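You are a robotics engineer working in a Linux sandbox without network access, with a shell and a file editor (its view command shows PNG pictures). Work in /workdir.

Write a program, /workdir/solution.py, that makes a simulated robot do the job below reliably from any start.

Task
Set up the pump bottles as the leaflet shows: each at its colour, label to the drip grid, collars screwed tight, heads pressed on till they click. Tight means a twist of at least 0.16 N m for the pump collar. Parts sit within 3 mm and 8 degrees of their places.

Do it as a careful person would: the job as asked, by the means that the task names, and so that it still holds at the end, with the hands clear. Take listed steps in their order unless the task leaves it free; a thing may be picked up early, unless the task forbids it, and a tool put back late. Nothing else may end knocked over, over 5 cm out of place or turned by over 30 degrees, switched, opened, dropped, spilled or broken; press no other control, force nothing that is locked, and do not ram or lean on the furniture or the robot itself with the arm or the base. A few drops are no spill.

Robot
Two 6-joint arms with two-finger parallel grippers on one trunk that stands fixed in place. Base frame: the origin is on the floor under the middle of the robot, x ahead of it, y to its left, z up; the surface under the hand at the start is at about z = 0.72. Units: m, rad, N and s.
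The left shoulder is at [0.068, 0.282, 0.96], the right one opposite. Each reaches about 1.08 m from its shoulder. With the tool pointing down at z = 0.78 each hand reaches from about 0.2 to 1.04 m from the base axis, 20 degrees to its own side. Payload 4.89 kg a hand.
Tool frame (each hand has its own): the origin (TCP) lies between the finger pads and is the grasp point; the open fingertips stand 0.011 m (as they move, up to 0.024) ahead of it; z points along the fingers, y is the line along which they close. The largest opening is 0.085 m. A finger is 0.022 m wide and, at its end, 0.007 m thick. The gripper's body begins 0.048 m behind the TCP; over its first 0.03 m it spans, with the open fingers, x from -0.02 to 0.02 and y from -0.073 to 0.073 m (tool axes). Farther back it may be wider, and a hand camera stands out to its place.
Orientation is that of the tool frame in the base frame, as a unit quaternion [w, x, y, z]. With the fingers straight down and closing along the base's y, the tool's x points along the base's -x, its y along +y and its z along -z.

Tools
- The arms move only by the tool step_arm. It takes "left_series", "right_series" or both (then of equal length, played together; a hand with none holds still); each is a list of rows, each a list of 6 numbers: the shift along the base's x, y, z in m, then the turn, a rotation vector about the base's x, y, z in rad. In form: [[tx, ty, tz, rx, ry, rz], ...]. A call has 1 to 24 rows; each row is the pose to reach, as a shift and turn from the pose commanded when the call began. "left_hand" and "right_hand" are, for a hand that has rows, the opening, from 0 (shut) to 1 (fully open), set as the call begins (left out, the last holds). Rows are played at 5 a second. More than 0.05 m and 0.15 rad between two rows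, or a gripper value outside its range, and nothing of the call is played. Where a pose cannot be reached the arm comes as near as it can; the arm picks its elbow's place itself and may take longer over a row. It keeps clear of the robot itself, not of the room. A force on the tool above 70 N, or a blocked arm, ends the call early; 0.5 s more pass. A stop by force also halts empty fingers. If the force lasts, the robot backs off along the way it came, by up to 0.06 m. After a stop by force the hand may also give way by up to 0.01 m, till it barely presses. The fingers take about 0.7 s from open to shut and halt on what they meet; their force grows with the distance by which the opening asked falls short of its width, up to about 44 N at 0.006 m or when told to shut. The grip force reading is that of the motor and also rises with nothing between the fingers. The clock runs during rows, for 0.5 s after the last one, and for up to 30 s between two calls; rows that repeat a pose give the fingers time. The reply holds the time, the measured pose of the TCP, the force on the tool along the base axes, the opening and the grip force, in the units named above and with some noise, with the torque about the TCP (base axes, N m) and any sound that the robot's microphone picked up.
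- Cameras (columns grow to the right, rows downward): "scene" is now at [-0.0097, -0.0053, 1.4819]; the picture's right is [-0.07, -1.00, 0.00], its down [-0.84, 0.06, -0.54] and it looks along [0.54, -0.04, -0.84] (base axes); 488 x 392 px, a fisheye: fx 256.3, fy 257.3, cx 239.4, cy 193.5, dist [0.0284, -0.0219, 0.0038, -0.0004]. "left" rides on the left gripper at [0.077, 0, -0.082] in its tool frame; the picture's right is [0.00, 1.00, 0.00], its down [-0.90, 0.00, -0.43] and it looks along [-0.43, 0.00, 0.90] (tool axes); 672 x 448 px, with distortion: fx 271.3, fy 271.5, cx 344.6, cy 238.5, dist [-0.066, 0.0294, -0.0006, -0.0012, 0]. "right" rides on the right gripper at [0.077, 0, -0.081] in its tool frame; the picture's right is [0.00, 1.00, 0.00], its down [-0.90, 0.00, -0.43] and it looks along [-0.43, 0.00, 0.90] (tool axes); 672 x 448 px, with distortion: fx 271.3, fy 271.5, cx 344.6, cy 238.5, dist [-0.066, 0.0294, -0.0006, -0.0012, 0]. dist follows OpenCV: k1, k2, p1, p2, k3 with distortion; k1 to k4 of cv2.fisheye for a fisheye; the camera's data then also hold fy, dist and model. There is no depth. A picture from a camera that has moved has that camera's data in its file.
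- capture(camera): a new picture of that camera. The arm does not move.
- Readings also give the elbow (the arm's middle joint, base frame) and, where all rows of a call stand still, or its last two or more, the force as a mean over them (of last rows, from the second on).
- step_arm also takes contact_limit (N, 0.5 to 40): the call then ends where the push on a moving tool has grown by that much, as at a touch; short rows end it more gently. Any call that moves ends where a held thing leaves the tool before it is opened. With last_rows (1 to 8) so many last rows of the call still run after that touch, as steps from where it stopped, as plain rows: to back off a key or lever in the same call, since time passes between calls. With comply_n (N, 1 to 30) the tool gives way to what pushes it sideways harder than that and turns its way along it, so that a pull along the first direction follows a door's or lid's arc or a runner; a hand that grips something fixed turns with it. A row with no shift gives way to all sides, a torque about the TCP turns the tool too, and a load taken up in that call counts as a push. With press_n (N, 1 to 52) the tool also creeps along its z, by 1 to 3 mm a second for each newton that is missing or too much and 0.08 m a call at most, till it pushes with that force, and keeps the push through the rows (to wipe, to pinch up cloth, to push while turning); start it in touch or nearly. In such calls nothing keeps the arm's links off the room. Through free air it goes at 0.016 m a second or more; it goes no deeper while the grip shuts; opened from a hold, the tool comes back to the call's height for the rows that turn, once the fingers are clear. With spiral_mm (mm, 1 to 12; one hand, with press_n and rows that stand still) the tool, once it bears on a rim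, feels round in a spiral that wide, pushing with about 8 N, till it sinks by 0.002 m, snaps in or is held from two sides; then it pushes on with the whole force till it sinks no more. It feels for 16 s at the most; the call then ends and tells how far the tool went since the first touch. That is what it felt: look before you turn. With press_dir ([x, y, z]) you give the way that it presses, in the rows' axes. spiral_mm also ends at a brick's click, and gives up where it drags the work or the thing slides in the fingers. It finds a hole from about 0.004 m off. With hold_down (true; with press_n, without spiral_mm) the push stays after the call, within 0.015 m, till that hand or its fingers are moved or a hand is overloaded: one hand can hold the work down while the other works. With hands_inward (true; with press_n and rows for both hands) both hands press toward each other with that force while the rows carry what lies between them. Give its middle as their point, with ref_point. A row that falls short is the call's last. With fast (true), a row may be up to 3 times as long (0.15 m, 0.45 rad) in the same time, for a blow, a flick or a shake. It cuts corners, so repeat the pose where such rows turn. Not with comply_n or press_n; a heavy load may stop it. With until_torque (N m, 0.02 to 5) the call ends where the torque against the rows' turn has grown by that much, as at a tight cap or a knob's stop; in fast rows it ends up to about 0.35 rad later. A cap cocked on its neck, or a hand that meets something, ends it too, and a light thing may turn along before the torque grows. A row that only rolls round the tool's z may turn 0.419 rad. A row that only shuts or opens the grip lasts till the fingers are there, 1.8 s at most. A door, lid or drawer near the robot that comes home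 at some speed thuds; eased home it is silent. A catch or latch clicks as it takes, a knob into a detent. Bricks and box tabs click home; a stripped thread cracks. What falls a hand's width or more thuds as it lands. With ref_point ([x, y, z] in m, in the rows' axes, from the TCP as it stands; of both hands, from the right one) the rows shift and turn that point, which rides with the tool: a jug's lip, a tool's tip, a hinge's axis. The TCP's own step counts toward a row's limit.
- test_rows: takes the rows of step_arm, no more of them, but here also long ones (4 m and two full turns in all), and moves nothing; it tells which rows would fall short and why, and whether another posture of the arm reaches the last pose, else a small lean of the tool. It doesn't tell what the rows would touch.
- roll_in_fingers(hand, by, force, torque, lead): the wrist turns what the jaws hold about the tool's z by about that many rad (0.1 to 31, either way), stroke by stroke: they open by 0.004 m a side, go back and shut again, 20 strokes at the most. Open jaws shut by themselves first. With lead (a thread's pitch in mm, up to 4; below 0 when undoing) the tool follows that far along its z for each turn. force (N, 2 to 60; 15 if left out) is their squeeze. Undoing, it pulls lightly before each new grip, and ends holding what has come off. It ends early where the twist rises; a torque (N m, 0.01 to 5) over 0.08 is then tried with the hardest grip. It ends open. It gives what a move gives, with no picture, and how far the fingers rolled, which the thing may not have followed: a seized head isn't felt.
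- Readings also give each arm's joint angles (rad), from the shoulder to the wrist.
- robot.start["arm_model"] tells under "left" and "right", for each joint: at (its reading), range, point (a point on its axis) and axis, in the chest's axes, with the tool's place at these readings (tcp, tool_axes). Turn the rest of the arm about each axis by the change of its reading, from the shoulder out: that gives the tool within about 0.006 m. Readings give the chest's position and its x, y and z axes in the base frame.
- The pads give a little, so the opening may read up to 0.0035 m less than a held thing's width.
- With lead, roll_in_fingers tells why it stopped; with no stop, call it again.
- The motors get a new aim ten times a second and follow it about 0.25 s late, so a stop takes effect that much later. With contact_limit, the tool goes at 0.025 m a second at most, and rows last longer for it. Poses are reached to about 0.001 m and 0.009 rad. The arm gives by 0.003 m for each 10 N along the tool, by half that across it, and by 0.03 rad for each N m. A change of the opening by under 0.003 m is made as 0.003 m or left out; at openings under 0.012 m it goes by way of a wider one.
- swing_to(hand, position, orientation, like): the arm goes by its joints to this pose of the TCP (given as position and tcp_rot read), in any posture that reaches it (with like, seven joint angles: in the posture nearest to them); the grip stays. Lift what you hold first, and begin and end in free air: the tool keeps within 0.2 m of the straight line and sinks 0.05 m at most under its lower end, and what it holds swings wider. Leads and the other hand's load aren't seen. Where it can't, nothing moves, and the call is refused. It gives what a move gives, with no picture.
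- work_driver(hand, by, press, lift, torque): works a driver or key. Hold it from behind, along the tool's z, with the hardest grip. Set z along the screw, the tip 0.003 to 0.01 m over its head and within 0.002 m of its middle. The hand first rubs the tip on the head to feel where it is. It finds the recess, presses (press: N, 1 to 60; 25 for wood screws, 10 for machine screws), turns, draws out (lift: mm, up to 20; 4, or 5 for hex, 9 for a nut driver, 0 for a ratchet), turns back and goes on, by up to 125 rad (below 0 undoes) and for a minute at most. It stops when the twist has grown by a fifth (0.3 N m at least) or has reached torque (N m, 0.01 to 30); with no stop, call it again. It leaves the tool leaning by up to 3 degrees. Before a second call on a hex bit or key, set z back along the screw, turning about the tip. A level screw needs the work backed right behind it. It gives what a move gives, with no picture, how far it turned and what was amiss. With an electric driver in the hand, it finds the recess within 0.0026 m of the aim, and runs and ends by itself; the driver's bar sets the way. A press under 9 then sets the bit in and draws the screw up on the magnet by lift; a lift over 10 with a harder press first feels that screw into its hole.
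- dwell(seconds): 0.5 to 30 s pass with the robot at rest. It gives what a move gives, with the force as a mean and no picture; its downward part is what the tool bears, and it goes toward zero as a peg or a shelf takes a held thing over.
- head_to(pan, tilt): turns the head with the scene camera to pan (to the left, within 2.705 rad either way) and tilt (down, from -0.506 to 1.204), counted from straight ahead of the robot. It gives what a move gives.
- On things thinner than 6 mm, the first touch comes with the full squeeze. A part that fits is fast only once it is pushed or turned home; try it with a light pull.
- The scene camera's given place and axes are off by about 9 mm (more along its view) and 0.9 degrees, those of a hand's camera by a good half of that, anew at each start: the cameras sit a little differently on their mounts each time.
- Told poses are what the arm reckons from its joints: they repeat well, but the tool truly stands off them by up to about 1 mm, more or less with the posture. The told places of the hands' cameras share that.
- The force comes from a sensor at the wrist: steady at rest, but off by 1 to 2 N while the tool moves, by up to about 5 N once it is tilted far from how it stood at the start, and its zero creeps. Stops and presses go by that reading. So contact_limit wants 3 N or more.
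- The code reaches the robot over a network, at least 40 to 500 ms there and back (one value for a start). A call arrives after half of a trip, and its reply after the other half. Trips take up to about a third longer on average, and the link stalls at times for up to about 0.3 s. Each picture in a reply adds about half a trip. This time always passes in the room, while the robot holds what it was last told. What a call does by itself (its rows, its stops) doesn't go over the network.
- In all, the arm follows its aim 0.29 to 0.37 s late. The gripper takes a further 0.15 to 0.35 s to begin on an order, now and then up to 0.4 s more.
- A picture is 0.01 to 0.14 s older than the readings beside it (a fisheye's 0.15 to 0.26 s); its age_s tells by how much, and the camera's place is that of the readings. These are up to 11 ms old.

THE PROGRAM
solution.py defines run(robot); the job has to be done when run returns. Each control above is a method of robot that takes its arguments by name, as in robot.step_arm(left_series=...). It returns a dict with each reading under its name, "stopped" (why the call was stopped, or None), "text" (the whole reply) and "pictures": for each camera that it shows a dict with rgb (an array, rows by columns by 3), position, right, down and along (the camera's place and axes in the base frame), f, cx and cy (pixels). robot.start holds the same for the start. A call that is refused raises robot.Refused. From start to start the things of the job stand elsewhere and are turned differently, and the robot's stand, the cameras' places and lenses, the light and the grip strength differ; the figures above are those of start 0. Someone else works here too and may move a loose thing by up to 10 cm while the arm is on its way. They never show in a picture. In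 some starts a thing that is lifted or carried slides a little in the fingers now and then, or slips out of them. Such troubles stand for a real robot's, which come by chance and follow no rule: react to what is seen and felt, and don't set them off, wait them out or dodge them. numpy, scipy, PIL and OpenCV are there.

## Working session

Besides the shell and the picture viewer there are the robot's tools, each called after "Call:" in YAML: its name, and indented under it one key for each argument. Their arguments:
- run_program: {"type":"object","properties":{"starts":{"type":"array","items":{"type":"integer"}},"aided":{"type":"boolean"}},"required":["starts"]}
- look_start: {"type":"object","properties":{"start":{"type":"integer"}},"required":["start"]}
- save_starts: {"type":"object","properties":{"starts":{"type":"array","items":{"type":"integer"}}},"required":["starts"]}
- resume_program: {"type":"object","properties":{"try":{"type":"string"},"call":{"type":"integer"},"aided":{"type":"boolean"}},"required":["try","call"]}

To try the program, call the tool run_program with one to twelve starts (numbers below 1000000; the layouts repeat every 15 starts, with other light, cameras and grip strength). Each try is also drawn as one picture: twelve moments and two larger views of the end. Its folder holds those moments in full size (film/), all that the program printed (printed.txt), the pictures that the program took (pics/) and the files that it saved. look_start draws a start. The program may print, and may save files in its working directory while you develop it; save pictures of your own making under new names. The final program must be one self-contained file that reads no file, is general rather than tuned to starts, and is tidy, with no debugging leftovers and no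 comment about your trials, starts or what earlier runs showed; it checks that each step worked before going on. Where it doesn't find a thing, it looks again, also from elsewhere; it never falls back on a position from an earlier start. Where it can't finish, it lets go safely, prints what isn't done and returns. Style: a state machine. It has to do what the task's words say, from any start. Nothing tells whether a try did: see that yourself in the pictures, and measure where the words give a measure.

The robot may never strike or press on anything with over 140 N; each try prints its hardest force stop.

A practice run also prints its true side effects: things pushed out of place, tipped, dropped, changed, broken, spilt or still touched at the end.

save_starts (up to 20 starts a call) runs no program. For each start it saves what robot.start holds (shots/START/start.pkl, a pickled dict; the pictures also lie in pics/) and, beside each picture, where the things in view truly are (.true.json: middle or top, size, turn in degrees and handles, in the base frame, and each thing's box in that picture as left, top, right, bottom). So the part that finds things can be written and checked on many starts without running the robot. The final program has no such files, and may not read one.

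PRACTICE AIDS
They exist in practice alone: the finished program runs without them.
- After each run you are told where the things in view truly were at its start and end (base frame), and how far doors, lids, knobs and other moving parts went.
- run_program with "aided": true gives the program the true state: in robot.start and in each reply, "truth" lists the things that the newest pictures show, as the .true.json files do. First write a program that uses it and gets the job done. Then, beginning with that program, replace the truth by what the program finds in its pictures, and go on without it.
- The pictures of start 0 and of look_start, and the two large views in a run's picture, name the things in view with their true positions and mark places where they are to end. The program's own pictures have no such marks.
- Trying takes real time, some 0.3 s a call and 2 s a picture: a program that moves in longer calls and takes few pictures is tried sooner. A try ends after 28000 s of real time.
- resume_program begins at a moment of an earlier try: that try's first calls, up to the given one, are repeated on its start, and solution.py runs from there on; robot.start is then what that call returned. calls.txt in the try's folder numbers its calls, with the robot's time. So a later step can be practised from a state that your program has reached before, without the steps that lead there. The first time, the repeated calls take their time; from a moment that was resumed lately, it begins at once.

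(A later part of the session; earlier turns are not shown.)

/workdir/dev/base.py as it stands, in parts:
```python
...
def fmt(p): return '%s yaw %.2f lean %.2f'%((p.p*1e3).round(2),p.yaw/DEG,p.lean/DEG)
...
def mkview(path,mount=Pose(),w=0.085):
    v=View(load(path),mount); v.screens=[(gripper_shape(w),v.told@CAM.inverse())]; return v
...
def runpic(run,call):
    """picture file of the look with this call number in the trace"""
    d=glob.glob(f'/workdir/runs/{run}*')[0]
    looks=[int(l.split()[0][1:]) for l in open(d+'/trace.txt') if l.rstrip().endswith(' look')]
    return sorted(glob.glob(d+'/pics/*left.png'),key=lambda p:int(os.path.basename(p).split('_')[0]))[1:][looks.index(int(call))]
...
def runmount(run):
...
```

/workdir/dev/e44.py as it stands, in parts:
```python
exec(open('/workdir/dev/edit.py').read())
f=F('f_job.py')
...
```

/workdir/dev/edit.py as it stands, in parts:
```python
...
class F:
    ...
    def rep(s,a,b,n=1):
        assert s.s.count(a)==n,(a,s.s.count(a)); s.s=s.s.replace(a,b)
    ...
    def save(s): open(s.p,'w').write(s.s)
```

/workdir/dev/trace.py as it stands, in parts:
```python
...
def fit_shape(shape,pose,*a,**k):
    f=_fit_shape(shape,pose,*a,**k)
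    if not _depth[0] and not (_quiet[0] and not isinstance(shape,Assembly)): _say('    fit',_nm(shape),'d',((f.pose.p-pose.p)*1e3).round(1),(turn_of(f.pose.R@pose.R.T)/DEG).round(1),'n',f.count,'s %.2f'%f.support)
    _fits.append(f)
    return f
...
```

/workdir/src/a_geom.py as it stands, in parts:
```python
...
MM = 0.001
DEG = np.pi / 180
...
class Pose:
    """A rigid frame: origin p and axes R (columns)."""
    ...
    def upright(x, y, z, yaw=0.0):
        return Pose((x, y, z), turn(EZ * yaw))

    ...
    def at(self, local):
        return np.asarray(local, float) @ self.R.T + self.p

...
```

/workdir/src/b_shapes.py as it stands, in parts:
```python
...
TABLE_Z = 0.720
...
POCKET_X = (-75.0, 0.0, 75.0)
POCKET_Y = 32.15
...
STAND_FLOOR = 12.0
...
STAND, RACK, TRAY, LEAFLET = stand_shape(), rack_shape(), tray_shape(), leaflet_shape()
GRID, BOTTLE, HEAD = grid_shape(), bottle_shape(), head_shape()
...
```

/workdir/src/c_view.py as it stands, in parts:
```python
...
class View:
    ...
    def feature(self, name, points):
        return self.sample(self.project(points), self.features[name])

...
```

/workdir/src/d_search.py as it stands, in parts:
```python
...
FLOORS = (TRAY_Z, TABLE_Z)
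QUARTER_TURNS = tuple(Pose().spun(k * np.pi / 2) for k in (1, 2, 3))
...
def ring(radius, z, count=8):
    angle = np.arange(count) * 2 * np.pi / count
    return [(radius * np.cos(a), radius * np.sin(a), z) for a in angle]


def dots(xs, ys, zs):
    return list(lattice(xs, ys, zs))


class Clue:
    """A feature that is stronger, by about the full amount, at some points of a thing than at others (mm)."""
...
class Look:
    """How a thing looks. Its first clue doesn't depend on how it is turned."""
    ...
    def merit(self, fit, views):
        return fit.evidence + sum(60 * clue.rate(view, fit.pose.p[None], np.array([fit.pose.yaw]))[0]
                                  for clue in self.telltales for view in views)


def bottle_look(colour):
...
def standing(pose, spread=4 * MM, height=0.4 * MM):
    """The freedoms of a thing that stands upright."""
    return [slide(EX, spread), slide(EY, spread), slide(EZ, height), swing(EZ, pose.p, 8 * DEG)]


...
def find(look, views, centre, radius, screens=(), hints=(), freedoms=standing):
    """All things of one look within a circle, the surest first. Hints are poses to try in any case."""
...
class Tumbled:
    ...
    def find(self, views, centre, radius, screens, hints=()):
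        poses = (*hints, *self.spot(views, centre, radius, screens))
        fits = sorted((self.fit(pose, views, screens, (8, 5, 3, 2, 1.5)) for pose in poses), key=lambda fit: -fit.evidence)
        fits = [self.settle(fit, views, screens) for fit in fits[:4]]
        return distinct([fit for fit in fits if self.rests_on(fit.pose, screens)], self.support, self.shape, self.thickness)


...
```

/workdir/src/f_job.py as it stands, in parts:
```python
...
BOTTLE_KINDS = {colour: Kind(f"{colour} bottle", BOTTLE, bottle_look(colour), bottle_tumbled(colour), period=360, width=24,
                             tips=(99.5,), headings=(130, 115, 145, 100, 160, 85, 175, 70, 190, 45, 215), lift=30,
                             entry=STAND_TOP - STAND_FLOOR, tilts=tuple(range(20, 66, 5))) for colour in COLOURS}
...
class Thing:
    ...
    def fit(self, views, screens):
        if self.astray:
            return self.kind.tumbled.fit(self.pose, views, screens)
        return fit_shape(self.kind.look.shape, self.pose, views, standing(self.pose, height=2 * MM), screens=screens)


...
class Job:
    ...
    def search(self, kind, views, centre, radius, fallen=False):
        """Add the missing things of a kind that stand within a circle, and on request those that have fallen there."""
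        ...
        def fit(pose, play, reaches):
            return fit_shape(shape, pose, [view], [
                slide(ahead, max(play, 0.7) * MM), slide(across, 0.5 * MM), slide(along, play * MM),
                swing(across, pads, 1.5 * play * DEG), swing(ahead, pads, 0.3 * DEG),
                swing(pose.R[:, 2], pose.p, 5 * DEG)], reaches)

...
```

```bash
cd /workdir; for s in 34 36 28 18; do echo == $s; sed -n '/HARNESS/,$p' runs/044_start$s/trace.txt | grep -E '^[A-Z]|plan|sweep|layby|find GRID|stopped' | cut -c1-150 | head -48; done
```

```text
== 34
HARNESS 6 1
SWEEP 0 drip grid in its frame
LOOK_AROUND 1 drip grid in its frame
    find GRID 3.1s [897.8 382.6 724.3] y40.9 l0.0 n831 s0.93
CHOOSE 2 drip grid in its frame
APPROACH 2 drip grid in its frame
    plan 1.5s [897.8 382.6 724.3] y40.9 l0.0 heading 41 tilt 20 stretch 0.619 roll 0.70 cost 22.2 w 36.0
    find GRID 0.8s [897.  382.1 724.2] y-138.8 l0.0 n292 s0.90
GRASP 1 drip grid in its frame
CARRY 1 drip grid in its frame
SEAT 1 drip grid in its frame
  #48 t158 r13  conta=4 [628.5 141.9 764.5] j1.45 F [0.8, -0.1, 1.8] Tz 0.04 o36.1 stopped in row 11 : touch; the commanded pose now lies on the row's
VERIFY 1 drip grid in its frame
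CHOOSE 1 drip grid in its frame
APPROACH 1 orange bottle at its tab
    plan 0.1s [904.8 308.5 723.9] y-129.3 l0.0 heading 1 tilt 20 stretch 0.665 roll -0.01 cost 0.0 w 24.0
GRASP 1 orange bottle at its tab
CARRY 1 orange bottle at its tab
SEAT 1 orange bottle at its tab
  #66 t194 r12  conta=4 [728.  179.3 857.8] j0.39 F [-0.8, 0.6, 1.8] Tz 0.00 o23.5 stopped in row 9 : touch; the commanded pose now lies on the row's 
VERIFY 1 orange bottle at its tab
CHOOSE 1 orange bottle at its tab
APPROACH 1 teal bottle at its tab
    plan 0.0s [951.2 364.  723.8] y-129.0 l0.0 heading 1 tilt 20 stretch 0.705 roll -0.07 cost 0.1 w 24.0
GRASP 1 teal bottle at its tab
CARRY 1 teal bottle at its tab
SEAT 1 teal bottle at its tab
  #84 t231 r12  conta=4 [763.5 245.4 857.5] j0.27 F [-0.1, 0.4, 1.7] Tz 0.01 o23.5 stopped in row 10 : touch; the commanded pose now lies on the row's
VERIFY 1 teal bottle at its tab
CHOOSE 1 teal bottle at its tab
APPROACH 1 purple bottle at its tab
    plan 0.0s [998.1 419.5 723.8] y-128.7 l0.0 heading 1 tilt 20 stretch 0.750 roll -0.13 cost 0.1 w 24.0
GRASP 1 purple bottle at its tab
CARRY 1 purple bottle at its tab
SEAT 1 purple bottle at its tab
  #102 t269 r12  conta=4 [692.7 112.9 857.5] j0.49 F [-0.4, 0.1, 1.3] Tz 0.03 o23.5 stopped in row 11 : touch; the commanded pose now lies on the row'
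VERIFY 1 purple bottle at its tab
== 36
HARNESS 6 1
SWEEP 0 drip grid in its frame
LOOK_AROUND 1 drip grid in its frame
    find GRID 3.4s [943.9 305.9 724. ] y56.0 l0.0 n803 s0.92
CHOOSE 2 drip grid in its frame
APPROACH 2 drip grid in its frame
    plan 1.5s [943.9 305.9 724. ] y56.0 l0.0 None
SWEEP 1 drip grid in its frame
    sweep 11.9s [943.9 305.9 724. ] y56.0 l0.0 None
MAKE_ROOM 1 drip grid in its frame
    layby 0.1s [822.9 332.3 723.7] y-135.0 l0.0 heading -0 tilt 15 stretch 0.600 roll -0.06
APPROACH 3 teal bottle at its tab
    layby 0.1s [822.9 332.3 723.7] y-135.0 l0.0 heading -0 tilt 15 stretch 0.600 roll -0.06
GRASP 1 teal bottle at its tab
CARRY 1 teal bottle at its tab
SET_DOWN 1 teal bottle at its tab
    layby 0.1s [822.9 332.3 723.7] y-135.0 l0.0 heading -0 tilt 15 stretch 0.600 roll -0.06
  #46 t159 r15  conta=4 [818.9 332.9 849.3] j-0.06 F [0.5, 0.5, -0.2] Tz -0.01 o23.2 stopped in row 14 : touch; the commanded pose now lies on the row
CHOOSE 3 teal bottle at its tab
APPROACH 4 drip grid in its frame
    plan 0.1s [943.9 305.9 724. ] y56.0 l0.0 heading -124 tilt -10 stretch 0.763 roll -2.15 cost 3.2 w 36.0
    find GRID 0.8s [943.7 305.9 724.3] y56.1 l0.0 n283 s0.97
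GRASP 2 drip grid in its frame
CARRY 2 drip grid in its frame
SEAT 1 drip grid in its frame
  #62 t198 r13  conta=4 [688.7 147.2 764.3] j1.16 F [0.0, 0.4, 1.0] Tz 0.01 o36.0 stopped in row 10 : touch; the commanded pose now lies on the row's 
VERIFY 1 drip grid in its frame
CHOOSE 1 drip grid in its frame
APPROACH 1 teal bottle at its tab
    plan 0.0s [822.9 332.3 723.7] y-135.0 l0.0 heading -5 tilt 20 stretch 0.579 roll -0.16 cost 0.2 w 24.0
GRASP 1 teal bottle at its tab
CARRY 1 teal bottle at its tab
SEAT 1 teal bottle at its tab
  #80 t233 r12  conta=4 [786.  167.9 857.6] j0.32 F [1.3, 0.2, -0.3] Tz 0.00 o23.6 stopped in row 11 : touch; the commanded pose now lies on the row's
VERIFY 1 teal bottle at its tab
CHOOSE 1 teal bottle at its tab
APPROACH 1 orange bottle at its tab
    plan 0.0s [920.7 218.6 724. ] y-138.1 l0.0 heading -8 tilt 20 stretch 0.696 roll -0.07 cost 0.1 w 24.0
APPROACH 2 orange bottle at its tab
    plan 0.0s [931.1 212.7 724. ] y-127.9 l0.0 heading 2 tilt 20 stretch 0.711 roll 0.13 cost 0.1 w 24.0
GRASP 1 orange bottle at its tab
CARRY 1 orange bottle at its tab
SEAT 1 orange bottle at its tab
  #100 t270 r12  conta=4 [745.3 104.4 857.6] j0.41 F [1.3, 0.6, -0.8] Tz -0.01 o23.6 stopped in row 12 : touch; the commanded pose now lies on the row
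VERIFY 1 orange bottle at its tab
CHOOSE 1 orange bottle at its tab
APPROACH 1 purple bottle at its tab
    plan 0.0s [1029.2  315.2  724.1] y-137.7 l0.0 heading -8 tilt 20 stretch 0.787 roll -0.17 cost 0.2 w 24.0
== 28
HARNESS 8 0
SWEEP 0 drip grid in its frame
LOOK_AROUND 1 drip grid in its frame
    find GRID 3.6s [942.8 351.8 723.5] y57.0 l0.0 n840 s0.95
CHOOSE 2 drip grid in its frame
APPROACH 2 drip grid in its frame
    plan 1.5s [942.8 351.8 723.5] y57.0 l0.0 None
SWEEP 1 drip grid in its frame
MAKE_ROOM 1 drip grid in its frame
    layby 0.1s [817.9 361.4 723.5] y-135.0 l0.0 heading -0 tilt 15 stretch 0.592 roll -0.11
APPROACH 3 teal bottle at its tab
    layby 0.1s [817.9 361.4 723.5] y-135.0 l0.0 heading -0 tilt 15 stretch 0.592 roll -0.11
GRASP 1 teal bottle at its tab
CARRY 1 teal bottle at its tab
SET_DOWN 1 teal bottle at its tab
    layby 0.1s [817.9 361.4 723.5] y-135.0 l0.0 heading 0 tilt 15 stretch 0.592 roll -0.11
  #46 t141 r15  conta=4 [813.6 361.3 858.9] j-0.10 F [0.8, -0.4, 0.4] Tz 0.00 o23.1 stopped in row 12 : touch; the commanded pose now lies on the row'
CHOOSE 3 teal bottle at its tab
APPROACH 4 drip grid in its frame
    plan 0.1s [942.8 351.8 723.5] y57.0 l0.0 heading -123 tilt -10 stretch 0.755 roll -2.19 cost 3.2 w 36.0
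    find GRID 0.7s [942.8 352.  723.6] y57.1 l0.0 n293 s0.98
GRASP 2 drip grid in its frame
CARRY 2 drip grid in its frame
SEAT 1 drip grid in its frame
  #62 t176 r13  conta=4 [672.3 136.  763.4] j1.31 F [-0.1, 0.3, 0.5] Tz 0.05 o35.9 stopped in row 10 : touch; the commanded pose now lies on the row's
VERIFY 1 drip grid in its frame
CHOOSE 1 drip grid in its frame
APPROACH 1 teal bottle at its tab
    plan 0.0s [817.9 361.4 723.5] y-135.0 l0.0 heading -5 tilt 20 stretch 0.571 roll -0.20 cost 0.2 w 24.0
GRASP 1 teal bottle at its tab
CARRY 1 teal bottle at its tab
SEAT 1 teal bottle at its tab
  #80 t207 r12  conta=4 [767.7 169.3 857.9] j0.46 F [0.4, 0.0, 0.5] Tz 0.00 o23.5 stopped in row 11 : touch; the commanded pose now lies on the row's 
VERIFY 1 teal bottle at its tab
CHOOSE 1 teal bottle at its tab
APPROACH 1 orange bottle at its tab
    plan 0.0s [923.1 254.7 724. ] y-134.4 l0.0 heading -4 tilt 20 stretch 0.691 roll -0.04 cost 0.0 w 24.0
APPROACH 2 orange bottle at its tab
    plan 0.0s [926.2 251.1 723.8] y45.7 l0.0 heading -99 tilt 20 stretch 0.784 roll -1.81 cost 5.8 w 24.0
APPROACH 3 orange bottle at its tab
    plan 0.0s [927.  251.3 723.7] y-133.4 l0.0 heading -3 tilt 20 stretch 0.696 roll -0.02 cost 0.0 w 24.0
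GRASP 1 orange bottle at its tab
CARRY 1 orange bottle at its tab
SEAT 1 orange bottle at its tab
  #102 t246 r12  conta=4 [734.6 101.1 857.7] j0.55 F [0.4, 0.1, 0.7] Tz 0.01 o23.5 stopped in row 10 : touch; the commanded pose now lies on the row's
VERIFY 1 orange bottle at its tab
CHOOSE 1 orange bottle at its tab
APPROACH 1 purple bottle at its tab
== 18
HARNESS 8 0
SWEEP 0 drip grid in its frame
LOOK_AROUND 1 drip grid in its frame
    find GRID 3.5s [1031.2  388.6  724.1] y55.7 l0.0 n888 s0.87
CHOOSE 2 drip grid in its frame
APPROACH 2 drip grid in its frame
    plan 0.4s [1031.2  388.6  724.1] y55.7 l0.0 None
SWEEP 1 drip grid in its frame
MAKE_ROOM 1 drip grid in its frame
    layby 0.1s [911.  405.2 724. ] y-135.0 l0.0 heading 0 tilt 30 stretch 0.625 roll -0.14
APPROACH 3 teal bottle at its tab
    layby 0.1s [911.  405.2 724. ] y-135.0 l0.0 heading 0 tilt 30 stretch 0.625 roll -0.14
GRASP 1 teal bottle at its tab
CARRY 1 teal bottle at its tab
SET_DOWN 1 teal bottle at its tab
    layby 0.1s [911.  405.2 724. ] y-135.0 l0.0 heading 0 tilt 30 stretch 0.625 roll -0.14
  #46 t140 r15  conta=4 [904.4 405.8 849.4] j-0.13 F [2.0, 1.1, -0.3] Tz -0.11 o23.2 stopped in row 14 : touch; the commanded pose now lies on the row
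CHOOSE 3 teal bottle at its tab
APPROACH 4 drip grid in its frame
    plan 0.4s [1031.2  388.6  724.1] y55.7 l0.0 None
SWEEP 2 drip grid in its frame
MAKE_ROOM 2 drip grid in its frame
    layby 0.1s [959.8 455.4 724. ] y-135.0 l0.0 heading -0 tilt 45 stretch 0.635 roll -0.17
APPROACH 5 purple bottle at its tab
    layby 0.1s [959.8 455.4 724. ] y-135.0 l0.0 heading -0 tilt 45 stretch 0.635 roll -0.17
GRASP 2 purple bottle at its tab
CARRY 2 purple bottle at its tab
SET_DOWN 2 purple bottle at its tab
    layby 0.1s [959.8 455.4 724. ] y-135.0 l0.0 heading -0 tilt 45 stretch 0.635 roll -0.17
  #59 t164 r15  conta=4 [948.9 455.6 848.2] j-0.17 F [1.4, 2.0, -1.0] Tz -0.23 o23.2 stopped in row 13 : touch; the commanded pose now lies on the row
CHOOSE 4 purple bottle at its tab
APPROACH 6 drip grid in its frame
    plan 0.4s [1031.2  388.6  724.1] y55.7 l0.0 None
SWEEP 3 drip grid in its frame
MAKE_ROOM 3 drip grid in its frame
    layby 0.0s None
    layby 0.0s None
    layby 0.1s [1008.5  505.7  724. ] y-135.0 l0.0 heading 0 tilt 30 stretch 0.728 roll -0.23
APPROACH 7 orange bottle at its tab
    layby 0.0s None
    layby 0.0s None
    layby 0.1s [1008.5  505.7  724. ] y-135.0 l0.0 heading 0 tilt 30 stretch 0.728 roll -0.23
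GRASP 3 orange bottle at its tab
CARRY 3 orange bottle at its tab
SET_DOWN 3 orange bottle at its tab
    layby 0.1s [1008.5  505.7  724. ] y-135.0 l0.0 heading 0 tilt 30 stretch 0.728 roll -0.23
  #72 t190 r15  conta=4 [1009.4  506.7  851.6] j-0.23 F [1.7, 0.5, -0.1] Tz -0.07 o23.2 stopped in row 13 : touch; the commanded pose now lies on the 
CHOOSE 5 orange bottle at its tab
```

```bash
cd /workdir; cat src/c_view.py src/d_search.py
```

```text
# ----------------------------------------------------------------------------------------------
# Pictures, and fitting shapes to their edges
# ----------------------------------------------------------------------------------------------

def told_pose(picture):
    axes = np.column_stack([picture["right"], picture["down"], picture["along"]])
    return Pose(picture["position"], Rotation.from_matrix(axes).as_matrix())


class View:
    """A picture of a hand camera. The mount is the camera's true pose in its told pose."""

    def __init__(self, picture, mount, screens=()):
        self.rgb = np.asarray(picture["rgb"], np.float32)
        gain = np.clip(195 / max(np.percentile(self.rgb.mean(-1), 90), 1), 1, 3)
        self.smooth = cv2.GaussianBlur(self.rgb * np.float32(gain), (0, 0), 0.6)
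        self.told = told_pose(picture)
        self.camera = self.told @ mount
        self.focal = np.array([picture["f"], picture["fy"]])
        self.centre = np.array([picture["cx"], picture["cy"]])
        self.dist = np.array(picture["dist"], float)
        self.size = np.array(self.rgb.shape[1::-1])
        self.screens = list(screens)

    @property
    def mount(self):
        return self.told.inverse() @ self.camera

    @cached_property
    def features(self):
        """Maps of how teal, purple, orange, blue, colourless and dark the picture is."""
        level = np.log(self.smooth + 8)
        red, blue = level[..., 0] - level[..., 1], level[..., 2] - level[..., 1]
        maps = {"teal": ramp(-red - np.maximum(blue, 0), 0.18, 0.5),
                "purple": ramp(np.minimum(2 * red, blue), 0.12, 0.32),
                "orange": ramp(np.minimum(1.5 * red, -blue), 0.42, 0.58),
                "blue": ramp(np.minimum(-red, 1.3 * blue), 0.08, 0.18),
                "grey": 1 - ramp(np.hypot(red, blue), 0.1, 0.25),
                "dark": -level.mean(-1)}
        maps["vivid"] = np.max([maps[colour] for colour in COLOURS], axis=0)
        return maps

    def feature(self, name, points):
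        return self.sample(self.project(points), self.features[name])

    def without(self, things):
        """This view with nothing counted as grey where these things or its own screens show."""
        kept = np.ones(self.rgb.shape[:2], np.float32)
        for shape, pose in (*self.screens, *things):
            points = pose.at(shape.skin)
            points = points[self.inside(self.project(points), -20)]
            radii = self.focal[0] * shape.grain / np.linalg.norm(points - self.camera.p, axis=1)
            for pixel, radius in zip(np.rint(self.project(points)).astype(int).tolist(), radii):
                cv2.circle(kept, pixel, round(radius), 0, cv2.FILLED)
        view = copy(self)
        view.features = {**self.features, "grey": kept * self.features["grey"]}
        return view

    def patchiness(self, name, points, size):
        """How much a feature stands out at these points as a patch of about this size."""
        spread = size * self.focal[0] / (self.camera.p[2] - points[:, 2].mean())
        inner, outer = (cv2.GaussianBlur(self.features[name], (0, 0), share * spread) for share in (0.3, 1.0))
        pixels = self.project(points)
        return self.sample(pixels, inner - outer) * self.inside(pixels)

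    def project(self, points, camera=None):
        local = (camera or self.camera).local(points)
        xy = np.clip(local[..., :2] / np.maximum(local[..., 2:], 1e-4), -3, 3)
        x, y = xy[..., 0], xy[..., 1]
        k1, k2, p1, p2, k3 = self.dist
        r2 = x * x + y * y
        gain = 1 + r2 * (k1 + r2 * (k2 + r2 * k3))
        bent = np.stack([x * gain + 2 * p1 * x * y + p2 * (r2 + 2 * x * x),
                         y * gain + 2 * p2 * x * y + p1 * (r2 + 2 * y * y)], -1)
        return bent * self.focal + self.centre

    def inside(self, pixels, border=3):
        return np.all((pixels >= border) & (pixels <= self.size - 1 - border), axis=-1)

    def sample(self, pixels, image=None):
        image = self.smooth if image is None else image
        flat = np.asarray(pixels, np.float32).reshape(-1, 2)
        padded = np.resize(flat, (len(flat) // 1024 + 1, 1024, 2))
        values = cv2.remap(image, padded, None, cv2.INTER_LINEAR, borderMode=cv2.BORDER_REPLICATE)
        return values.reshape(-1, *image.shape[2:])[:len(flat)].reshape(*pixels.shape[:-1], *image.shape[2:])

    def sees(self, points, screens=()):
        """Which points lie in the picture with none of the known things before them."""
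        seen = self.inside(self.project(points))
        for shape, pose in (*self.screens, *screens):
            seen &= ~shape.hides(pose.local(points), pose.local(self.camera.p), 1.2 * MM)
        return seen

    def outline(self, shape, pose, screens=()):
        """The shape's visible edge points (own frame), their pixels and the edges' normals there."""
        points, tangents = shape.edges(pose.local(self.camera.p))
        keep = self.sees(pose.at(points), screens)
        points, tangents = points[keep], tangents[keep]
        pixels = self.project(pose.at(points))
        along = unit(self.project(pose.at(points + tangents * 1e-4)) - pixels)
        return points, pixels, along[:, ::-1] * (1, -1)

    def find_edges(self, pixels, normals, reach):
        """Offset of the best edge within reach of each pixel along its normal, and its strength."""
        offsets = np.arange(-reach - 1.5, reach + 1.6, 0.5)
        along = normals[:, ::-1] * (1, -1)
        line = pixels[:, None] + offsets[:, None] * normals[:, None]
        profile = sum(self.sample(line + side * along[:, None]) for side in (-1.2, 0, 1.2)) / 3
        slope = np.linalg.norm(profile[:, 2:] - profile[:, :-2], axis=-1)
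        before, here, after = slope[:, :-2], slope[:, 1:-1], slope[:, 2:]
        offsets = offsets[2:-2]
        worth = np.where((here >= before) & (here > after), np.sqrt(here), 0) * np.exp(-0.7 * (offsets / reach) ** 2)
        best = np.arange(len(pixels)), worth.argmax(1)
        curve = np.minimum(before[best] - 2 * here[best] + after[best], -1e-6)
        found = offsets[best[1]] + 0.25 * (before[best] - after[best]) / curve
        strength = np.where(worth[best] > 0, here[best], 0)
        return np.where(strength > 0, found, 0), strength


@dataclass
class Fit:
    """Outcome of a fit: the pose, how many edge points were expected and the share that was found."""
    pose: Pose
    count: int
    support: float

    @property
    def evidence(self):
        return self.count * (self.support - 0.35)


def fit_shape(shape, pose, views, freedoms, reaches=(5, 3, 2, 1.5), screens=(), mount_spread=None):
    """Move a shape within its freedoms until its edges lie on those of the pictures.

    With mount_spread the camera's mount is fitted along with it and the views are updated.
    """
    freedoms = np.array(freedoms)
    n = len(freedoms)
    amounts = np.zeros(n + (0 if mount_spread is None else 6))
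    first_mount = views[0].mount

    def poses(x):
        if mount_spread is None:
            return pose.twisted(x[:n] @ freedoms), first_mount
        change = x[n:] * mount_spread
        return pose.twisted(x[:n] @ freedoms), first_mount @ Pose(change[:3], turn(change[3:]))

    def misses(x, matches):
        placed, mount = poses(x)
        return np.concatenate([np.sum((view.project(placed.at(points), view.told @ mount) - found) * normals, 1)
                               for view, points, normals, found in matches])

    for reach in reaches:
        matches, strengths = [], []
        for view in views:
            points, pixels, normals = view.outline(shape, poses(amounts)[0], screens)
            if len(points):
                offsets, strength = view.find_edges(pixels, normals, reach)
                matches.append((view, points, normals, pixels + offsets[:, None] * normals))
                strengths.append(strength)
        if not matches:
            return Fit(pose, 0, 0.0)
        strength = np.concatenate(strengths)
        trust = np.clip((strength - 3) / 20, 0, 1)
        miss = misses(amounts, matches)
        slopes = np.column_stack([(misses(amounts + 1e-3 * e, matches) - miss) / 1e-3 for e in np.eye(len(amounts))])
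        step = np.zeros(len(amounts))
        for scale in reach * np.array([0.8, 0.6, 0.4, 0.3, 0.25, 0.25]):
            weights = trust / (1 + ((miss + slopes @ step) / scale) ** 2) ** 2
            step = -np.linalg.solve(slopes.T * weights @ slopes + np.eye(len(step)), slopes.T * weights @ miss + amounts)
        amounts = amounts + step
        if mount_spread is not None:
            for view in views:
                view.camera = view.told @ poses(amounts)[1]
    found = (np.abs(misses(amounts, matches)) < 0.8) & (strength > 7)
    return Fit(poses(amounts)[0], len(found), found.mean())


# ----------------------------------------------------------------------------------------------
# Finding things: spotted by their colours, then placed by their edges
# ----------------------------------------------------------------------------------------------

RANDOM = np.random.default_rng(0)
FLOORS = (TRAY_Z, TABLE_Z)
QUARTER_TURNS = tuple(Pose().spun(k * np.pi / 2) for k in (1, 2, 3))
BAR_SHIFTS = tuple(Pose((k * BAR_PITCH * MM, 0, 0)) for k in (-2, -1, 1, 2))


def ring(radius, z, count=8):
    angle = np.arange(count) * 2 * np.pi / count
    return [(radius * np.cos(a), radius * np.sin(a), z) for a in angle]


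def dots(xs, ys, zs):
    return list(lattice(xs, ys, zs))


class Clue:
    """A feature that is stronger, by about the full amount, at some points of a thing than at others (mm)."""

    def __init__(self, feature, inside, outside, full, needed=True):
        self.feature, self.least = feature, -np.inf if needed else 0.4
        self.points = np.array(inside + outside) * MM
        self.weights = np.r_[np.ones(len(inside)) / len(inside), -np.ones(len(outside)) / max(len(outside), 1)] / full

    def rate(self, view, origins, yaws):
        ratings, (x, y, z) = np.zeros(len(origins)), self.points.T
        for first in range(0, len(origins), 2000):
            batch = slice(first, first + 2000)
            c, s = np.cos(yaws[batch, None]), np.sin(yaws[batch, None])
            points = origins[batch, None] + np.stack([c * x - s * y, s * x + c * y, 0 * c + z], -1)
            ratings[batch] = view.feature(self.feature, points) @ self.weights
        return np.clip(ratings, self.least, 1.5)


@dataclass(eq=False)
class Look:
    """How a thing looks. Its first clue doesn't depend on how it is turned."""
    shape: Shape
    clues: list
    yaws: range         # degrees: the turns that look different
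    floors: tuple       # the heights at which it can stand
    support: float      # the share of its edges that must be found
    spacing: float      # how near two of them can stand
    lookalikes: tuple = ()  # other poses, in its own frame, that are easily taken for the true one
    reaches: tuple = (5, 3, 2, 1.5)     # pixels: how far from where it was spotted its edges are sought
    grain: float = 2 * MM   # between the places at which it is sought
    telltales: tuple = ()   # clues that tell it from its lookalikes, beside its edges

    def merit(self, fit, views):
        return fit.evidence + sum(60 * clue.rate(view, fit.pose.p[None], np.array([fit.pose.yaw]))[0]
                                  for clue in self.telltales for view in views)


def bottle_look(colour):
    return Look(BOTTLE, [
        Clue(colour, ring(17, 98), ring(42, 98), 0.7),
        Clue("vivid", ring(14, 3), [], 0.8),
        Clue("dark", ring(3, 114, 4), ring(10, 114), 0.3, needed=False),
        Clue(colour, dots((-19, 0, 19), (-19, 19), 98) + dots((-19, 19), 0, 98),
             dots((-28, 28), (-12, 12), 98) + dots((-12, 12), (-28, 28), 98), 0.6),
        Clue("grey", dots((-13, 13), -22.7, (48, 64, 80)), dots((-20, 20), -22.7, (48, 64, 80)), 0.5, needed=False)],
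        range(0, 360, 6), FLOORS, 0.5, 40 * MM, QUARTER_TURNS)


TABS = [dots((x - 14, x, x + 14), (1, 3), STAND_TOP) for x in POCKET_X]
STAND_LOOK = Look(STAND, [
    Clue("vivid", ring(2, STAND_TOP, 3), ring(27, STAND_TOP, 6), 0.7),
    *[Clue("vivid", tab, dots((x - 27, x + 27), 2, STAND_TOP) + dots(x, -22, STAND_TOP), 0.8)
      for tab, x in zip(TABS, POCKET_X)],
    Clue("dark", dots(POCKET_X, (22, 42), STAND_TOP), dots(POCKET_X, (-38, -48), STAND_FLOOR), 0.3, needed=False)],
    range(0, 360, 2), (TABLE_Z,), 0.55, 130 * MM, reaches=(8, 5, 3, 2, 1.5))
GRID_LOOK = Look(GRID, [
    Clue("grey", ring(10, 14, 4), ring(45, 14), 0.7),
    Clue("grey", dots(range(-80, 81, 40), (-13, 13), 14), dots(range(-80, 81, 40), (-27, 27), 10), 0.9),
    *[Clue("grey", dots(side * np.array([86, 90, 93]), (-8, 8), 14),
           dots(side * np.array([98, 101, 105]), (-8, 8), 10), 0.8) for side in (-1, 1)]],
    range(0, 180, 3), FLOORS, 0.55, 100 * MM, BAR_SHIFTS, telltales=(
        Clue("dark", *(dots(np.array([-a, 1 - a, a - 1, a]) * BAR_PITCH, (-8, 0, 8), 13.8) for a in (9.5, 9)), 1),))
INSERT_LOOK = Look(INSERT_TOP, [
    Clue("grey", ring(9, 2), ring(16, 0), 0.8),
    Clue("grey", dots(0, 0, (15, 28)), [], 0.9),
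    Clue("dark", ring(16, 0), ring(3, 3, 3) + ring(1, 28, 3), 0.3)], range(1), (RACK_Z,), 0.55, 22 * MM)
COLLAR_LOOK = Look(COLLAR_TOP, [
    Clue("dark", ring(3.5, 17, 4), ring(11.3, 17), 1.4),
    Clue("grey", ring(11.3, 17), ring(23, 10), 0.6)], range(1), FLOORS, 0.6, 28 * MM)
HEAD_LOOK = Look(HEAD, [
    Clue("dark", ring(7, 13, 6), ring(20, 9), 0.7),
    Clue("dark", ring(18, 13, 12), ring(7, 13, 6) + ring(26, 13, 6), -0.3),
    Clue("grey", ring(6, 14, 6), ring(20, 9), 0.7),
    Clue("dark", dots(0, (-17, -21, -25), 13), dots((-8, 8), (-17, -21, -25), 13), 0.6)],
    range(0, 360, 6), FLOORS, 0.68, 20 * MM)
TRAY_LOOK = Look(TRAY, [
    Clue("blue", ring(105, 4, 12), ring(200, 0, 12), 0.8),
    *[Clue("blue", dots(side * 110, (-120, -40, 40, 120), 8), dots(side * 130, (-120, -40, 40, 120), 8), 0.8)
      for side in (-1, 1)],
    Clue("blue", dots((-100, 0, 100), (-130, 130), 8), dots((-100, 0, 100), (-150, 150), 8), 0.8)],
    range(0, 180, 3), (TABLE_Z,), 0.4, 200 * MM, reaches=(8, 5, 3, 2, 1.5), grain=6 * MM)
LEAFLET_LOOK = Look(LEAFLET, [
    Clue("grey", ring(2, 14, 3), ring(45, 14, 12), 0.5),
    Clue("grey", dots(range(-200, 201, 50), 5, 9), dots(range(-200, 201, 50), -12, 0), 0.9),
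    *[Clue("grey", dots(side * 203, 8, 14) + dots(side * 203, 23, 40), dots(side * 222, (5, 20), 0), 0.9)
      for side in (-1, 1)]],
    range(0, 360, 3), (TABLE_Z,), 0.4, 400 * MM, reaches=(8, 5, 3, 2, 1.5), grain=8 * MM)


def standing(pose, spread=4 * MM, height=0.4 * MM):
    """The freedoms of a thing that stands upright."""
    return [slide(EX, spread), slide(EY, spread), slide(EZ, height), swing(EZ, pose.p, 8 * DEG)]


def adrift(pose):
    """The freedoms of a thing as seen by a camera whose own pose is in doubt."""
    return standing(pose, 8 * MM, 8 * MM) + [swing(axis, pose.p, 1 * DEG) for axis in (EX, EY)]


def places(centre, radius, grain, heights):
    offsets = np.arange(-radius, radius, grain)
    points = lattice(offsets, offsets, heights)
    return points[np.hypot(points[:, 0], points[:, 1]) < radius] + (centre[0], centre[1], 0)


def spot(look, view, centre, radius, screens, most=5):
    """The places within a circle at which a picture's colours best suit a thing, with their scores."""
    origins = places(centre, radius, look.grain, look.floors[0])
    middle = EZ * look.clues[0].points[0, 2]
    origins = origins[view.inside(view.project(origins + middle), 8)]
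    yaws, score = np.zeros(len(origins)), np.ones(len(origins))
    for number, clue in enumerate(look.clues):
        if number == 1:
            best = np.argsort(-score)[:3000]
            best = np.repeat(best[view.sees(origins[best] + middle, screens)], len(look.yaws))
            origins, score, yaws = origins[best], score[best], np.resize(look.yaws, len(best)) * DEG
        rating = clue.rate(view, origins, yaws)
        origins, yaws, score = (a[rating > 0.3] for a in (origins, yaws, score * rating))
    spots = []
    while len(score) and len(spots) < most:
        best = score.argmax()
        spots.append((score[best], Pose.upright(*origins[best], yaws[best])))
        apart = np.linalg.norm(origins - origins[best], axis=1) > 15 * MM
        apart |= np.abs(wrap(yaws - yaws[best])) > 150 * DEG
        origins, yaws, score = origins[apart], yaws[apart], score[apart]
    return spots


def distinct(fits, support, shape, spacing):
    """The well supported fits, the surest first, and only one for each thing."""
    found = []
    for fit in sorted(fits, key=lambda fit: -fit.evidence):
        middle = fit.pose.at(shape.middle)
        if fit.support > support and all(np.linalg.norm(other.pose.at(shape.middle) - middle) > spacing for other in found):
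            found.append(fit)
    return found


def find(look, views, centre, radius, screens=(), hints=(), freedoms=standing):
    """All things of one look within a circle, the surest first. Hints are poses to try in any case."""
    def fit(pose):
        return fit_shape(look.shape, pose, views, freedoms(pose), look.reaches, screens)

    fits = []
    spots = sorted((s for view in views for s in spot(look, view, centre, radius, screens)), key=lambda s: -s[0])
    for pose in [*hints, *(pose for _, pose in spots[:16])]:
        if not any(other.pose.distance(pose) < 4 * MM and other.support > look.support + 0.1 for other in fits):
            first = fit(pose)
            if first.evidence > 0:
                alike = [first] + [fit(first.pose @ other) for other in look.lookalikes]
                best = max(alike, key=lambda other: look.merit(other, views))
                if best.count > 40:
                    fits.append(best)
    return distinct(fits, look.support, look.shape, look.spacing)


@dataclass(eq=False)
class Tumbled:
    """How a thing looks that may have fallen. Angles are in degrees."""
    shape: Shape
    feature: str
    thickness: float
    rests: list         # the ways in which it can lie: how far its axis leans, and its spin about that axis
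    lookalikes: tuple
    mirrors: bool = False   # only its upper side shows its own colour
    support: float = 0.74

    @cached_property
    def probes(self):
        """Points within the shape and just around it, from its middle."""
        points = RANDOM.uniform(self.shape.low - 6 * MM, self.shape.high + 6 * MM, (30000, 3))
        depth = self.shape.depth(points)
        return [points[where][:150] - self.shape.middle
                for where in (np.abs(depth - 1.5 * MM) < MM, np.abs(depth + 4 * MM) < 2 * MM)]

    def rate(self, views, middles, turns):
        """How well each pose lies on the thing's colour, or on white, and how little of that colour is left around it."""
        inner, outer = (points @ turns.swapaxes(1, 2) + middles[:, None] for points in self.probes)
        if self.mirrors:
            inner = np.take_along_axis(inner, np.argsort(-inner[..., 2:], 1)[:, :30], 1)
        return sum(1.6 * np.maximum(view.feature(self.feature, inner), 0.7 * view.feature("grey", inner)).mean(1)
                   - view.feature(self.feature, outer).mean(1) for view in views)

    def climb(self, views, patch, rest):
        """From poses scattered over a patch, vary the best ones less and less; gives a rating and a pose."""
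        middles = RANDOM.choice(patch, 500)
        turns = Rotation.from_euler("ZYZ", [(yaw, *rest) for yaw in np.linspace(0, 360, 500)], degrees=True)
        for spread in (1, 0.8, 0.6, 0.4, 0.3, 0.2, 0):
            ratings = self.rate(views, middles, turns.as_matrix())
            best = np.argsort(-ratings)[:10].repeat(15)
            middles = middles[best] + RANDOM.normal(0, spread * self.thickness / 7, (150, 3))
            turns = Rotation.from_rotvec(RANDOM.normal(0, spread * np.array([0.07, 0.07, 0.2]), (150, 3))) * turns[best]
        return ratings.max(), Pose(middles[0], turns[0].as_matrix()) @ Pose(-self.shape.middle)

    def spot(self, views, centre, radius, screens):
        """Poses that suit the patches of its colour that no known thing accounts for."""
        views = [view.without([thing for thing in screens if thing[0] not in (STAND, TRAY, RACK)]) for view in views]
        middles = places(centre, radius, radius / 80, np.arange(TABLE_Z + 7 * MM, RACK_Z, 4 * MM))
        score = np.sort([view.patchiness(self.feature, middles, self.thickness) for view in views], 0)[:-1].sum(0)
        middles = middles[np.argsort(-score)[:40000]]
        for shape, pose in screens:
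            middles = middles[shape.depth(pose.local(middles)) < -4 * MM]
        spots = []
        for _ in range(8):
            near = np.linalg.norm(middles - middles[:1], axis=1) < np.linalg.norm(self.shape.high - self.shape.middle)
            patch, middles = middles[near], middles[~near]
            spots += [self.climb(views, patch[:len(patch) // 4 + 1], rest) for rest in self.rests if len(patch)]
        return [pose for _, pose in sorted(spots, key=lambda rated: -rated[0])[:12]]

    def freedoms(self, pose):
        slides = [slide(axis, 3 * MM) for axis in np.eye(3)]
        return slides + [swing(axis, pose.at(self.shape.middle), 8 * DEG) for axis in pose.R.T]

    def fit(self, pose, views, screens, reaches=(5, 3, 2, 1.5)):
        return fit_shape(self.shape, pose, views, self.freedoms(pose), reaches, screens)

    def settle(self, fit, views, screens):
        """Try poses near a fit, and those that look like it, for as long as that brings a gain."""
        last = -np.inf
        while fit.evidence > last + 8:
            last = fit.evidence
            poses = [fit.pose.twisted(nudge) for nudge in RANDOM.normal(0, 1.5, (8, 6)) @ self.freedoms(fit.pose)]
            poses += [fit.pose @ other for other in self.lookalikes]
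            middle = Pose(self.shape.middle)
            poses += [(fit.pose @ middle).spun(angle * DEG) @ middle.inverse() for angle in range(30, 360, 30)]
            fit = max([fit] + [self.fit(pose, views, screens) for pose in poses], key=lambda other: other.evidence)
        return fit

    def rests_on(self, pose, things):
        """Whether it touches a floor or one of these things."""
        skin = pose.at(self.shape.skin)
        gaps = [-shape.depth(other.local(skin)).max() for shape, other in things]
        return -8 * MM < min(gaps + [skin[:, 2].min() - TRAY_Z]) < 4 * MM

    def find(self, views, centre, radius, screens, hints=()):
        poses = (*hints, *self.spot(views, centre, radius, screens))
        fits = sorted((self.fit(pose, views, screens, (8, 5, 3, 2, 1.5)) for pose in poses), key=lambda fit: -fit.evidence)
        fits = [self.settle(fit, views, screens) for fit in fits[:4]]
        return distinct([fit for fit in fits if self.rests_on(fit.pose, screens)], self.support, self.shape, self.thickness)


def upturned(shape):
    """A thing's pose, in its own frame, when turned on its head about its y axis."""
    return Pose(EZ * shape.high[2], turn(EY * np.pi))


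def bottle_tumbled(colour):
    end_for_end = Pose(EZ * 98.2 * MM, turn(EY * np.pi))
    return Tumbled(BOTTLE, colour, 45 * MM, [(0, 0), (70, 0), (90, 0), (110, 0)], (*QUARTER_TURNS, end_for_end))


GRID_TUMBLED = Tumbled(GRID, "grey", 36 * MM, [(0, 0), (12, 0), (15, 90)], BAR_SHIFTS)
INSERT_TUMBLED = Tumbled(INSERT, "grey", 16 * MM, [(40, 0), (65, 0), (83, 0), (97, 0), (115, 0)], ())
COLLAR_TUMBLED = Tumbled(COLLAR, "grey", 28 * MM, [(0, 0), (90, 0), (180, 0)], (upturned(COLLAR),), mirrors=True)
HEAD_TUMBLED = Tumbled(HEAD, "grey", 20 * MM, [(0, 0), (90, 16), (90, 164), (180, 0)], (upturned(HEAD),))


def calibrate_mount(views, stand):
    """Correct the views' mount so that the stand shows in one place from all of them; gives the stand's fit."""
    spread = np.array([5 * MM, 5 * MM, 9 * MM, DEG, DEG, DEG])
    marks = np.array(dots((-100, 0, 100), 55, STAND_TOP) + dots((-100, 100), -55, STAND_FLOOR)) * MM
    sightings = [(view, view.project(fit.pose.at(marks))) for view in views
                 for fit in find(STAND_LOOK, [view], stand.p, 40 * MM, freedoms=adrift)[:1] if fit.support > 0.7]
    if len(sightings) < 3:
        return Fit(stand, 0, 0.0)

    def poses(x):
        return Pose(x[:3], turn(x[3:6])), stand.shifted((x[6], x[7], 0)).spun(x[8])

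    def misses(x):
        mount, placed = poses(x)
        return np.r_[np.ravel([view.project(placed.at(marks), view.told @ mount) - seen for view, seen in sightings]),
                     x[:6] / spread]

    mount, stand = poses(least_squares(misses, np.zeros(9), loss="soft_l1", x_scale=0.01).x)
    for view in views:
        view.camera = view.told @ mount
    return fit_shape(STAND, stand, views, standing(stand), (3, 2, 1.5, 1.5), mount_spread=spread)
```

```bash
cd /workdir; sed -n '/APPROACH 1 orange/,/CARRY/p' runs/044_start28/trace.txt | cut -c1-200; grep -h -A4 'APPROACH 1 .* bottle at' runs/04[0-4]*/trace.txt | grep 'find BOTTLE' | awk -F'|' 'NF>1' | head -30
```

```text
APPROACH 1 orange bottle at its tab
    plan 0.0s [923.1 254.7 724. ] y-134.4 l0.0 heading -4 tilt 20 stretch 0.691 roll -0.04 cost 0.0 w 24.0
  #85 t217 r9 o=33  [910.2 255.9 896.2] j-0.04 F [0.4, -0.5, -0.1] Tz 0.02 o33.2 
  #86 look
    find BOTTLE 0.3s [926.2 251.1 723.8] y45.7 l0.0 n189 s0.95
APPROACH 2 orange bottle at its tab
    plan 0.0s [926.2 251.1 723.8] y45.7 l0.0 heading -99 tilt 20 stretch 0.784 roll -1.81 cost 5.8 w 24.0
  #87 t222 r18 o=33  [928.6 264.  894.9] j-1.81 F [0.2, -0.6, -0.4] Tz 0.02 o33.2 
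  #88 look
    find BOTTLE 0.3s [927.  251.3 723.7] y-133.4 l0.0 n237 s0.90
APPROACH 3 orange bottle at its tab
    plan 0.0s [927.  251.3 723.7] y-133.4 l0.0 heading -3 tilt 20 stretch 0.696 roll -0.02 cost 0.0 w 24.0
  #89 t226 r18 o=33  [914.3 251.9 896.5] j-0.02 F [0.8, 0.3, -0.5] Tz -0.01 o33.2 
  #90 look
    find BOTTLE 0.3s [926.4 251.1 723.6] y-133.5 l0.0 n236 s0.94
GRASP 1 orange bottle at its tab
  #91 t228 r5  conta=5 [916.4 252.4 879.2] j-0.02 F [0.3, -0.4, -0.1] Tz 0.04 o33.2 
  #92 look
    fit BOTTLE d [ 0.  -0.1 -0.1] [0. 0. 0.] n 232 s 0.94
    fit BOTTLE d [ 0.1 -0.  -0.1] [0. 0. 0.] n 468 s 0.94
  #93 t231 r10  conta=5 [921.8 251.5 849.5] j-0.02 F [0.4, -0.4, 0.4] Tz 0.03 o33.2 
  #94 t233 r1 o=0  [921.8 251.4 849.6] j-0.02 F [0.5, -0.6, 0.7] Tz 0.03 o23.5 
  #95 t234 r3   [921.5 251.5 879.4] j-0.02 F [0.4, -0.3, -1.1] Tz 0.02 o23.5 
CARRY 1 orange bottle at its tab
```

```bash
cd /workdir; cat > dev/e45.py <<'E'
exec(open('/workdir/dev/edit.py').read())
f=F('d_search.py')
f.rep('''def bottle_look(colour):
    return Look(BOTTLE, [''','''def bottle_look(colour):
    label = Clue("grey", dots((-13, 13), -22.7, (48, 64, 80)), dots((-20, 20), -22.7, (48, 64, 80)), 0.5, needed=False)
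    return Look(BOTTLE, [''')
f.rep('''        Clue("grey", dots((-13, 13), -22.7, (48, 64, 80)), dots((-20, 20), -22.7, (48, 64, 80)), 0.5, needed=False)],
        range(0, 360, 6), FLOORS, 0.5, 40 * MM, QUARTER_TURNS)''','''        label], range(0, 360, 6), FLOORS, 0.5, 40 * MM, QUARTER_TURNS, telltales=(label,))''')
f.rep('''    fits = []
    spots = sorted((s for view''','''    def best_alike(first):
        alike = [first] + [fit(first.pose @ other) for other in look.lookalikes]
        return max(alike, key=lambda other: look.merit(other, views))

    fits = []
    spots = sorted((s for view''')
f.rep('''                alike = [first] + [fit(first.pose @ other) for other in look.lookalikes]
                best = max(alike, key=lambda other: look.merit(other, views))
                if best.count > 40:
                    fits.append(best)
''','''                best = best_alike(first)
                if best.count > 40:
                    fits.append(best if best is first else best_alike(best))
''')
f.save()
E
python3 dev/e45.py
cat > dev/d22.py <<'E'
exec(open('/workdir/dev/base.py').read()); exec(open('/workdir/src/f_job.py').read())
run='044_start28'; M=runmount(run)
v=mkview(runpic(run,86),M,0.033); hint=Pose.upright(.9231,.2547,.724,-134.4*DEG)
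for f in find(BOTTLE_KINDS['orange'].look,[v],hint.p,0.13,[],hints=[hint]): print(fmt(f.pose),f.count,f.support)
for run in sorted(os.path.basename(d) for d in glob.glob('/workdir/runs/040*')):
    L=open(f'/workdir/runs/{run}/trace.txt').read().split('\n')
    if not any('VERIFY 1 teal' in l for l in L): continue
    M=runmount(run); out=[]
    for i,l in enumerate(L):
        m=re.match(r'VERIFY 1 (\w+) bottle at',l)
        if not m: continue
        call=[int(x.split()[0][1:]) for x in L[i+1:i+7] if x.endswith(' look')][0]
        v=mkview(runpic(run,call),M)
        st=[re.search(r'find STAND\S* \S+ \[ *(\S+) +(\S+) +\S+ *\] y(\S+)',x) for x in L[:i] if 'find STAND' in x and '[' in x][-1]
        stand=Pose.upright(float(st[1])*MM,float(st[2])*MM,TABLE_Z,float(st[3])*DEG)
        look=BOTTLE_KINDS[m[1]].look
        seats=[stand@Pose(np.array([x,POCKET_Y,STAND_FLOOR])*MM) for x in POCKET_X]
        seat=max(seats,key=lambda s:v.feature(m[1],s.at(np.array(ring(17,98))*MM)).sum())
        first=fit_shape(BOTTLE,seat,[v],standing(seat),screens=[(STAND,stand)]).pose
        fs=[fit_shape(BOTTLE,first@q,[v],standing(first,0.2*MM,3*MM),screens=[(STAND,stand)]) for q in (Pose(),*QUARTER_TURNS)]
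        out.append([round(look.merit(f,[v])) for f in fs])
    print(run,out)
E
python3 dev/d22.py
```

```text
[926.21 251.08 723.85] yaw -133.48 lean 0.00 235 0.948936170212766
040_start18 [[199, 98, 99, 99], [219, 120, 120, 120], [185, 100, 100, 100]]
040_start27 [[208, 112, 111, 112], [217, 121, 121, 121], [187, 92, 92, 92]]
040_start28 [[214, 116, 116, 116], [224, 128, 128, 128], [220, 128, 127, 127]]
040_start29 [[224, 128, 128, 128], [223, 125, 125, 125], [223, 126, 126, 126]]
040_start30 [[216, 122, 122, 122], [228, 133, 133, 133], [221, 124, 124, 124]]
040_start31 [[170, 129, 129, 129], [198, 129, 129, 129], [193, 121, 121, 121]]
040_start32 [[225, 139, 139, 139], [231, 133, 133, 133], [224, 128, 128, 128]]
040_start36 [[23, 43, 36, 32], [0, 22, 13, 15], [45, 5, 5, 6]]
040_start39 [[19, 23, 23, 28], [81, 29, 31, 32], [86, 11, 12, 12]]
040_start40 [[33, 13, 14, 18], [34, 14, 14, 19], [28, 8, 8, 9]]
```

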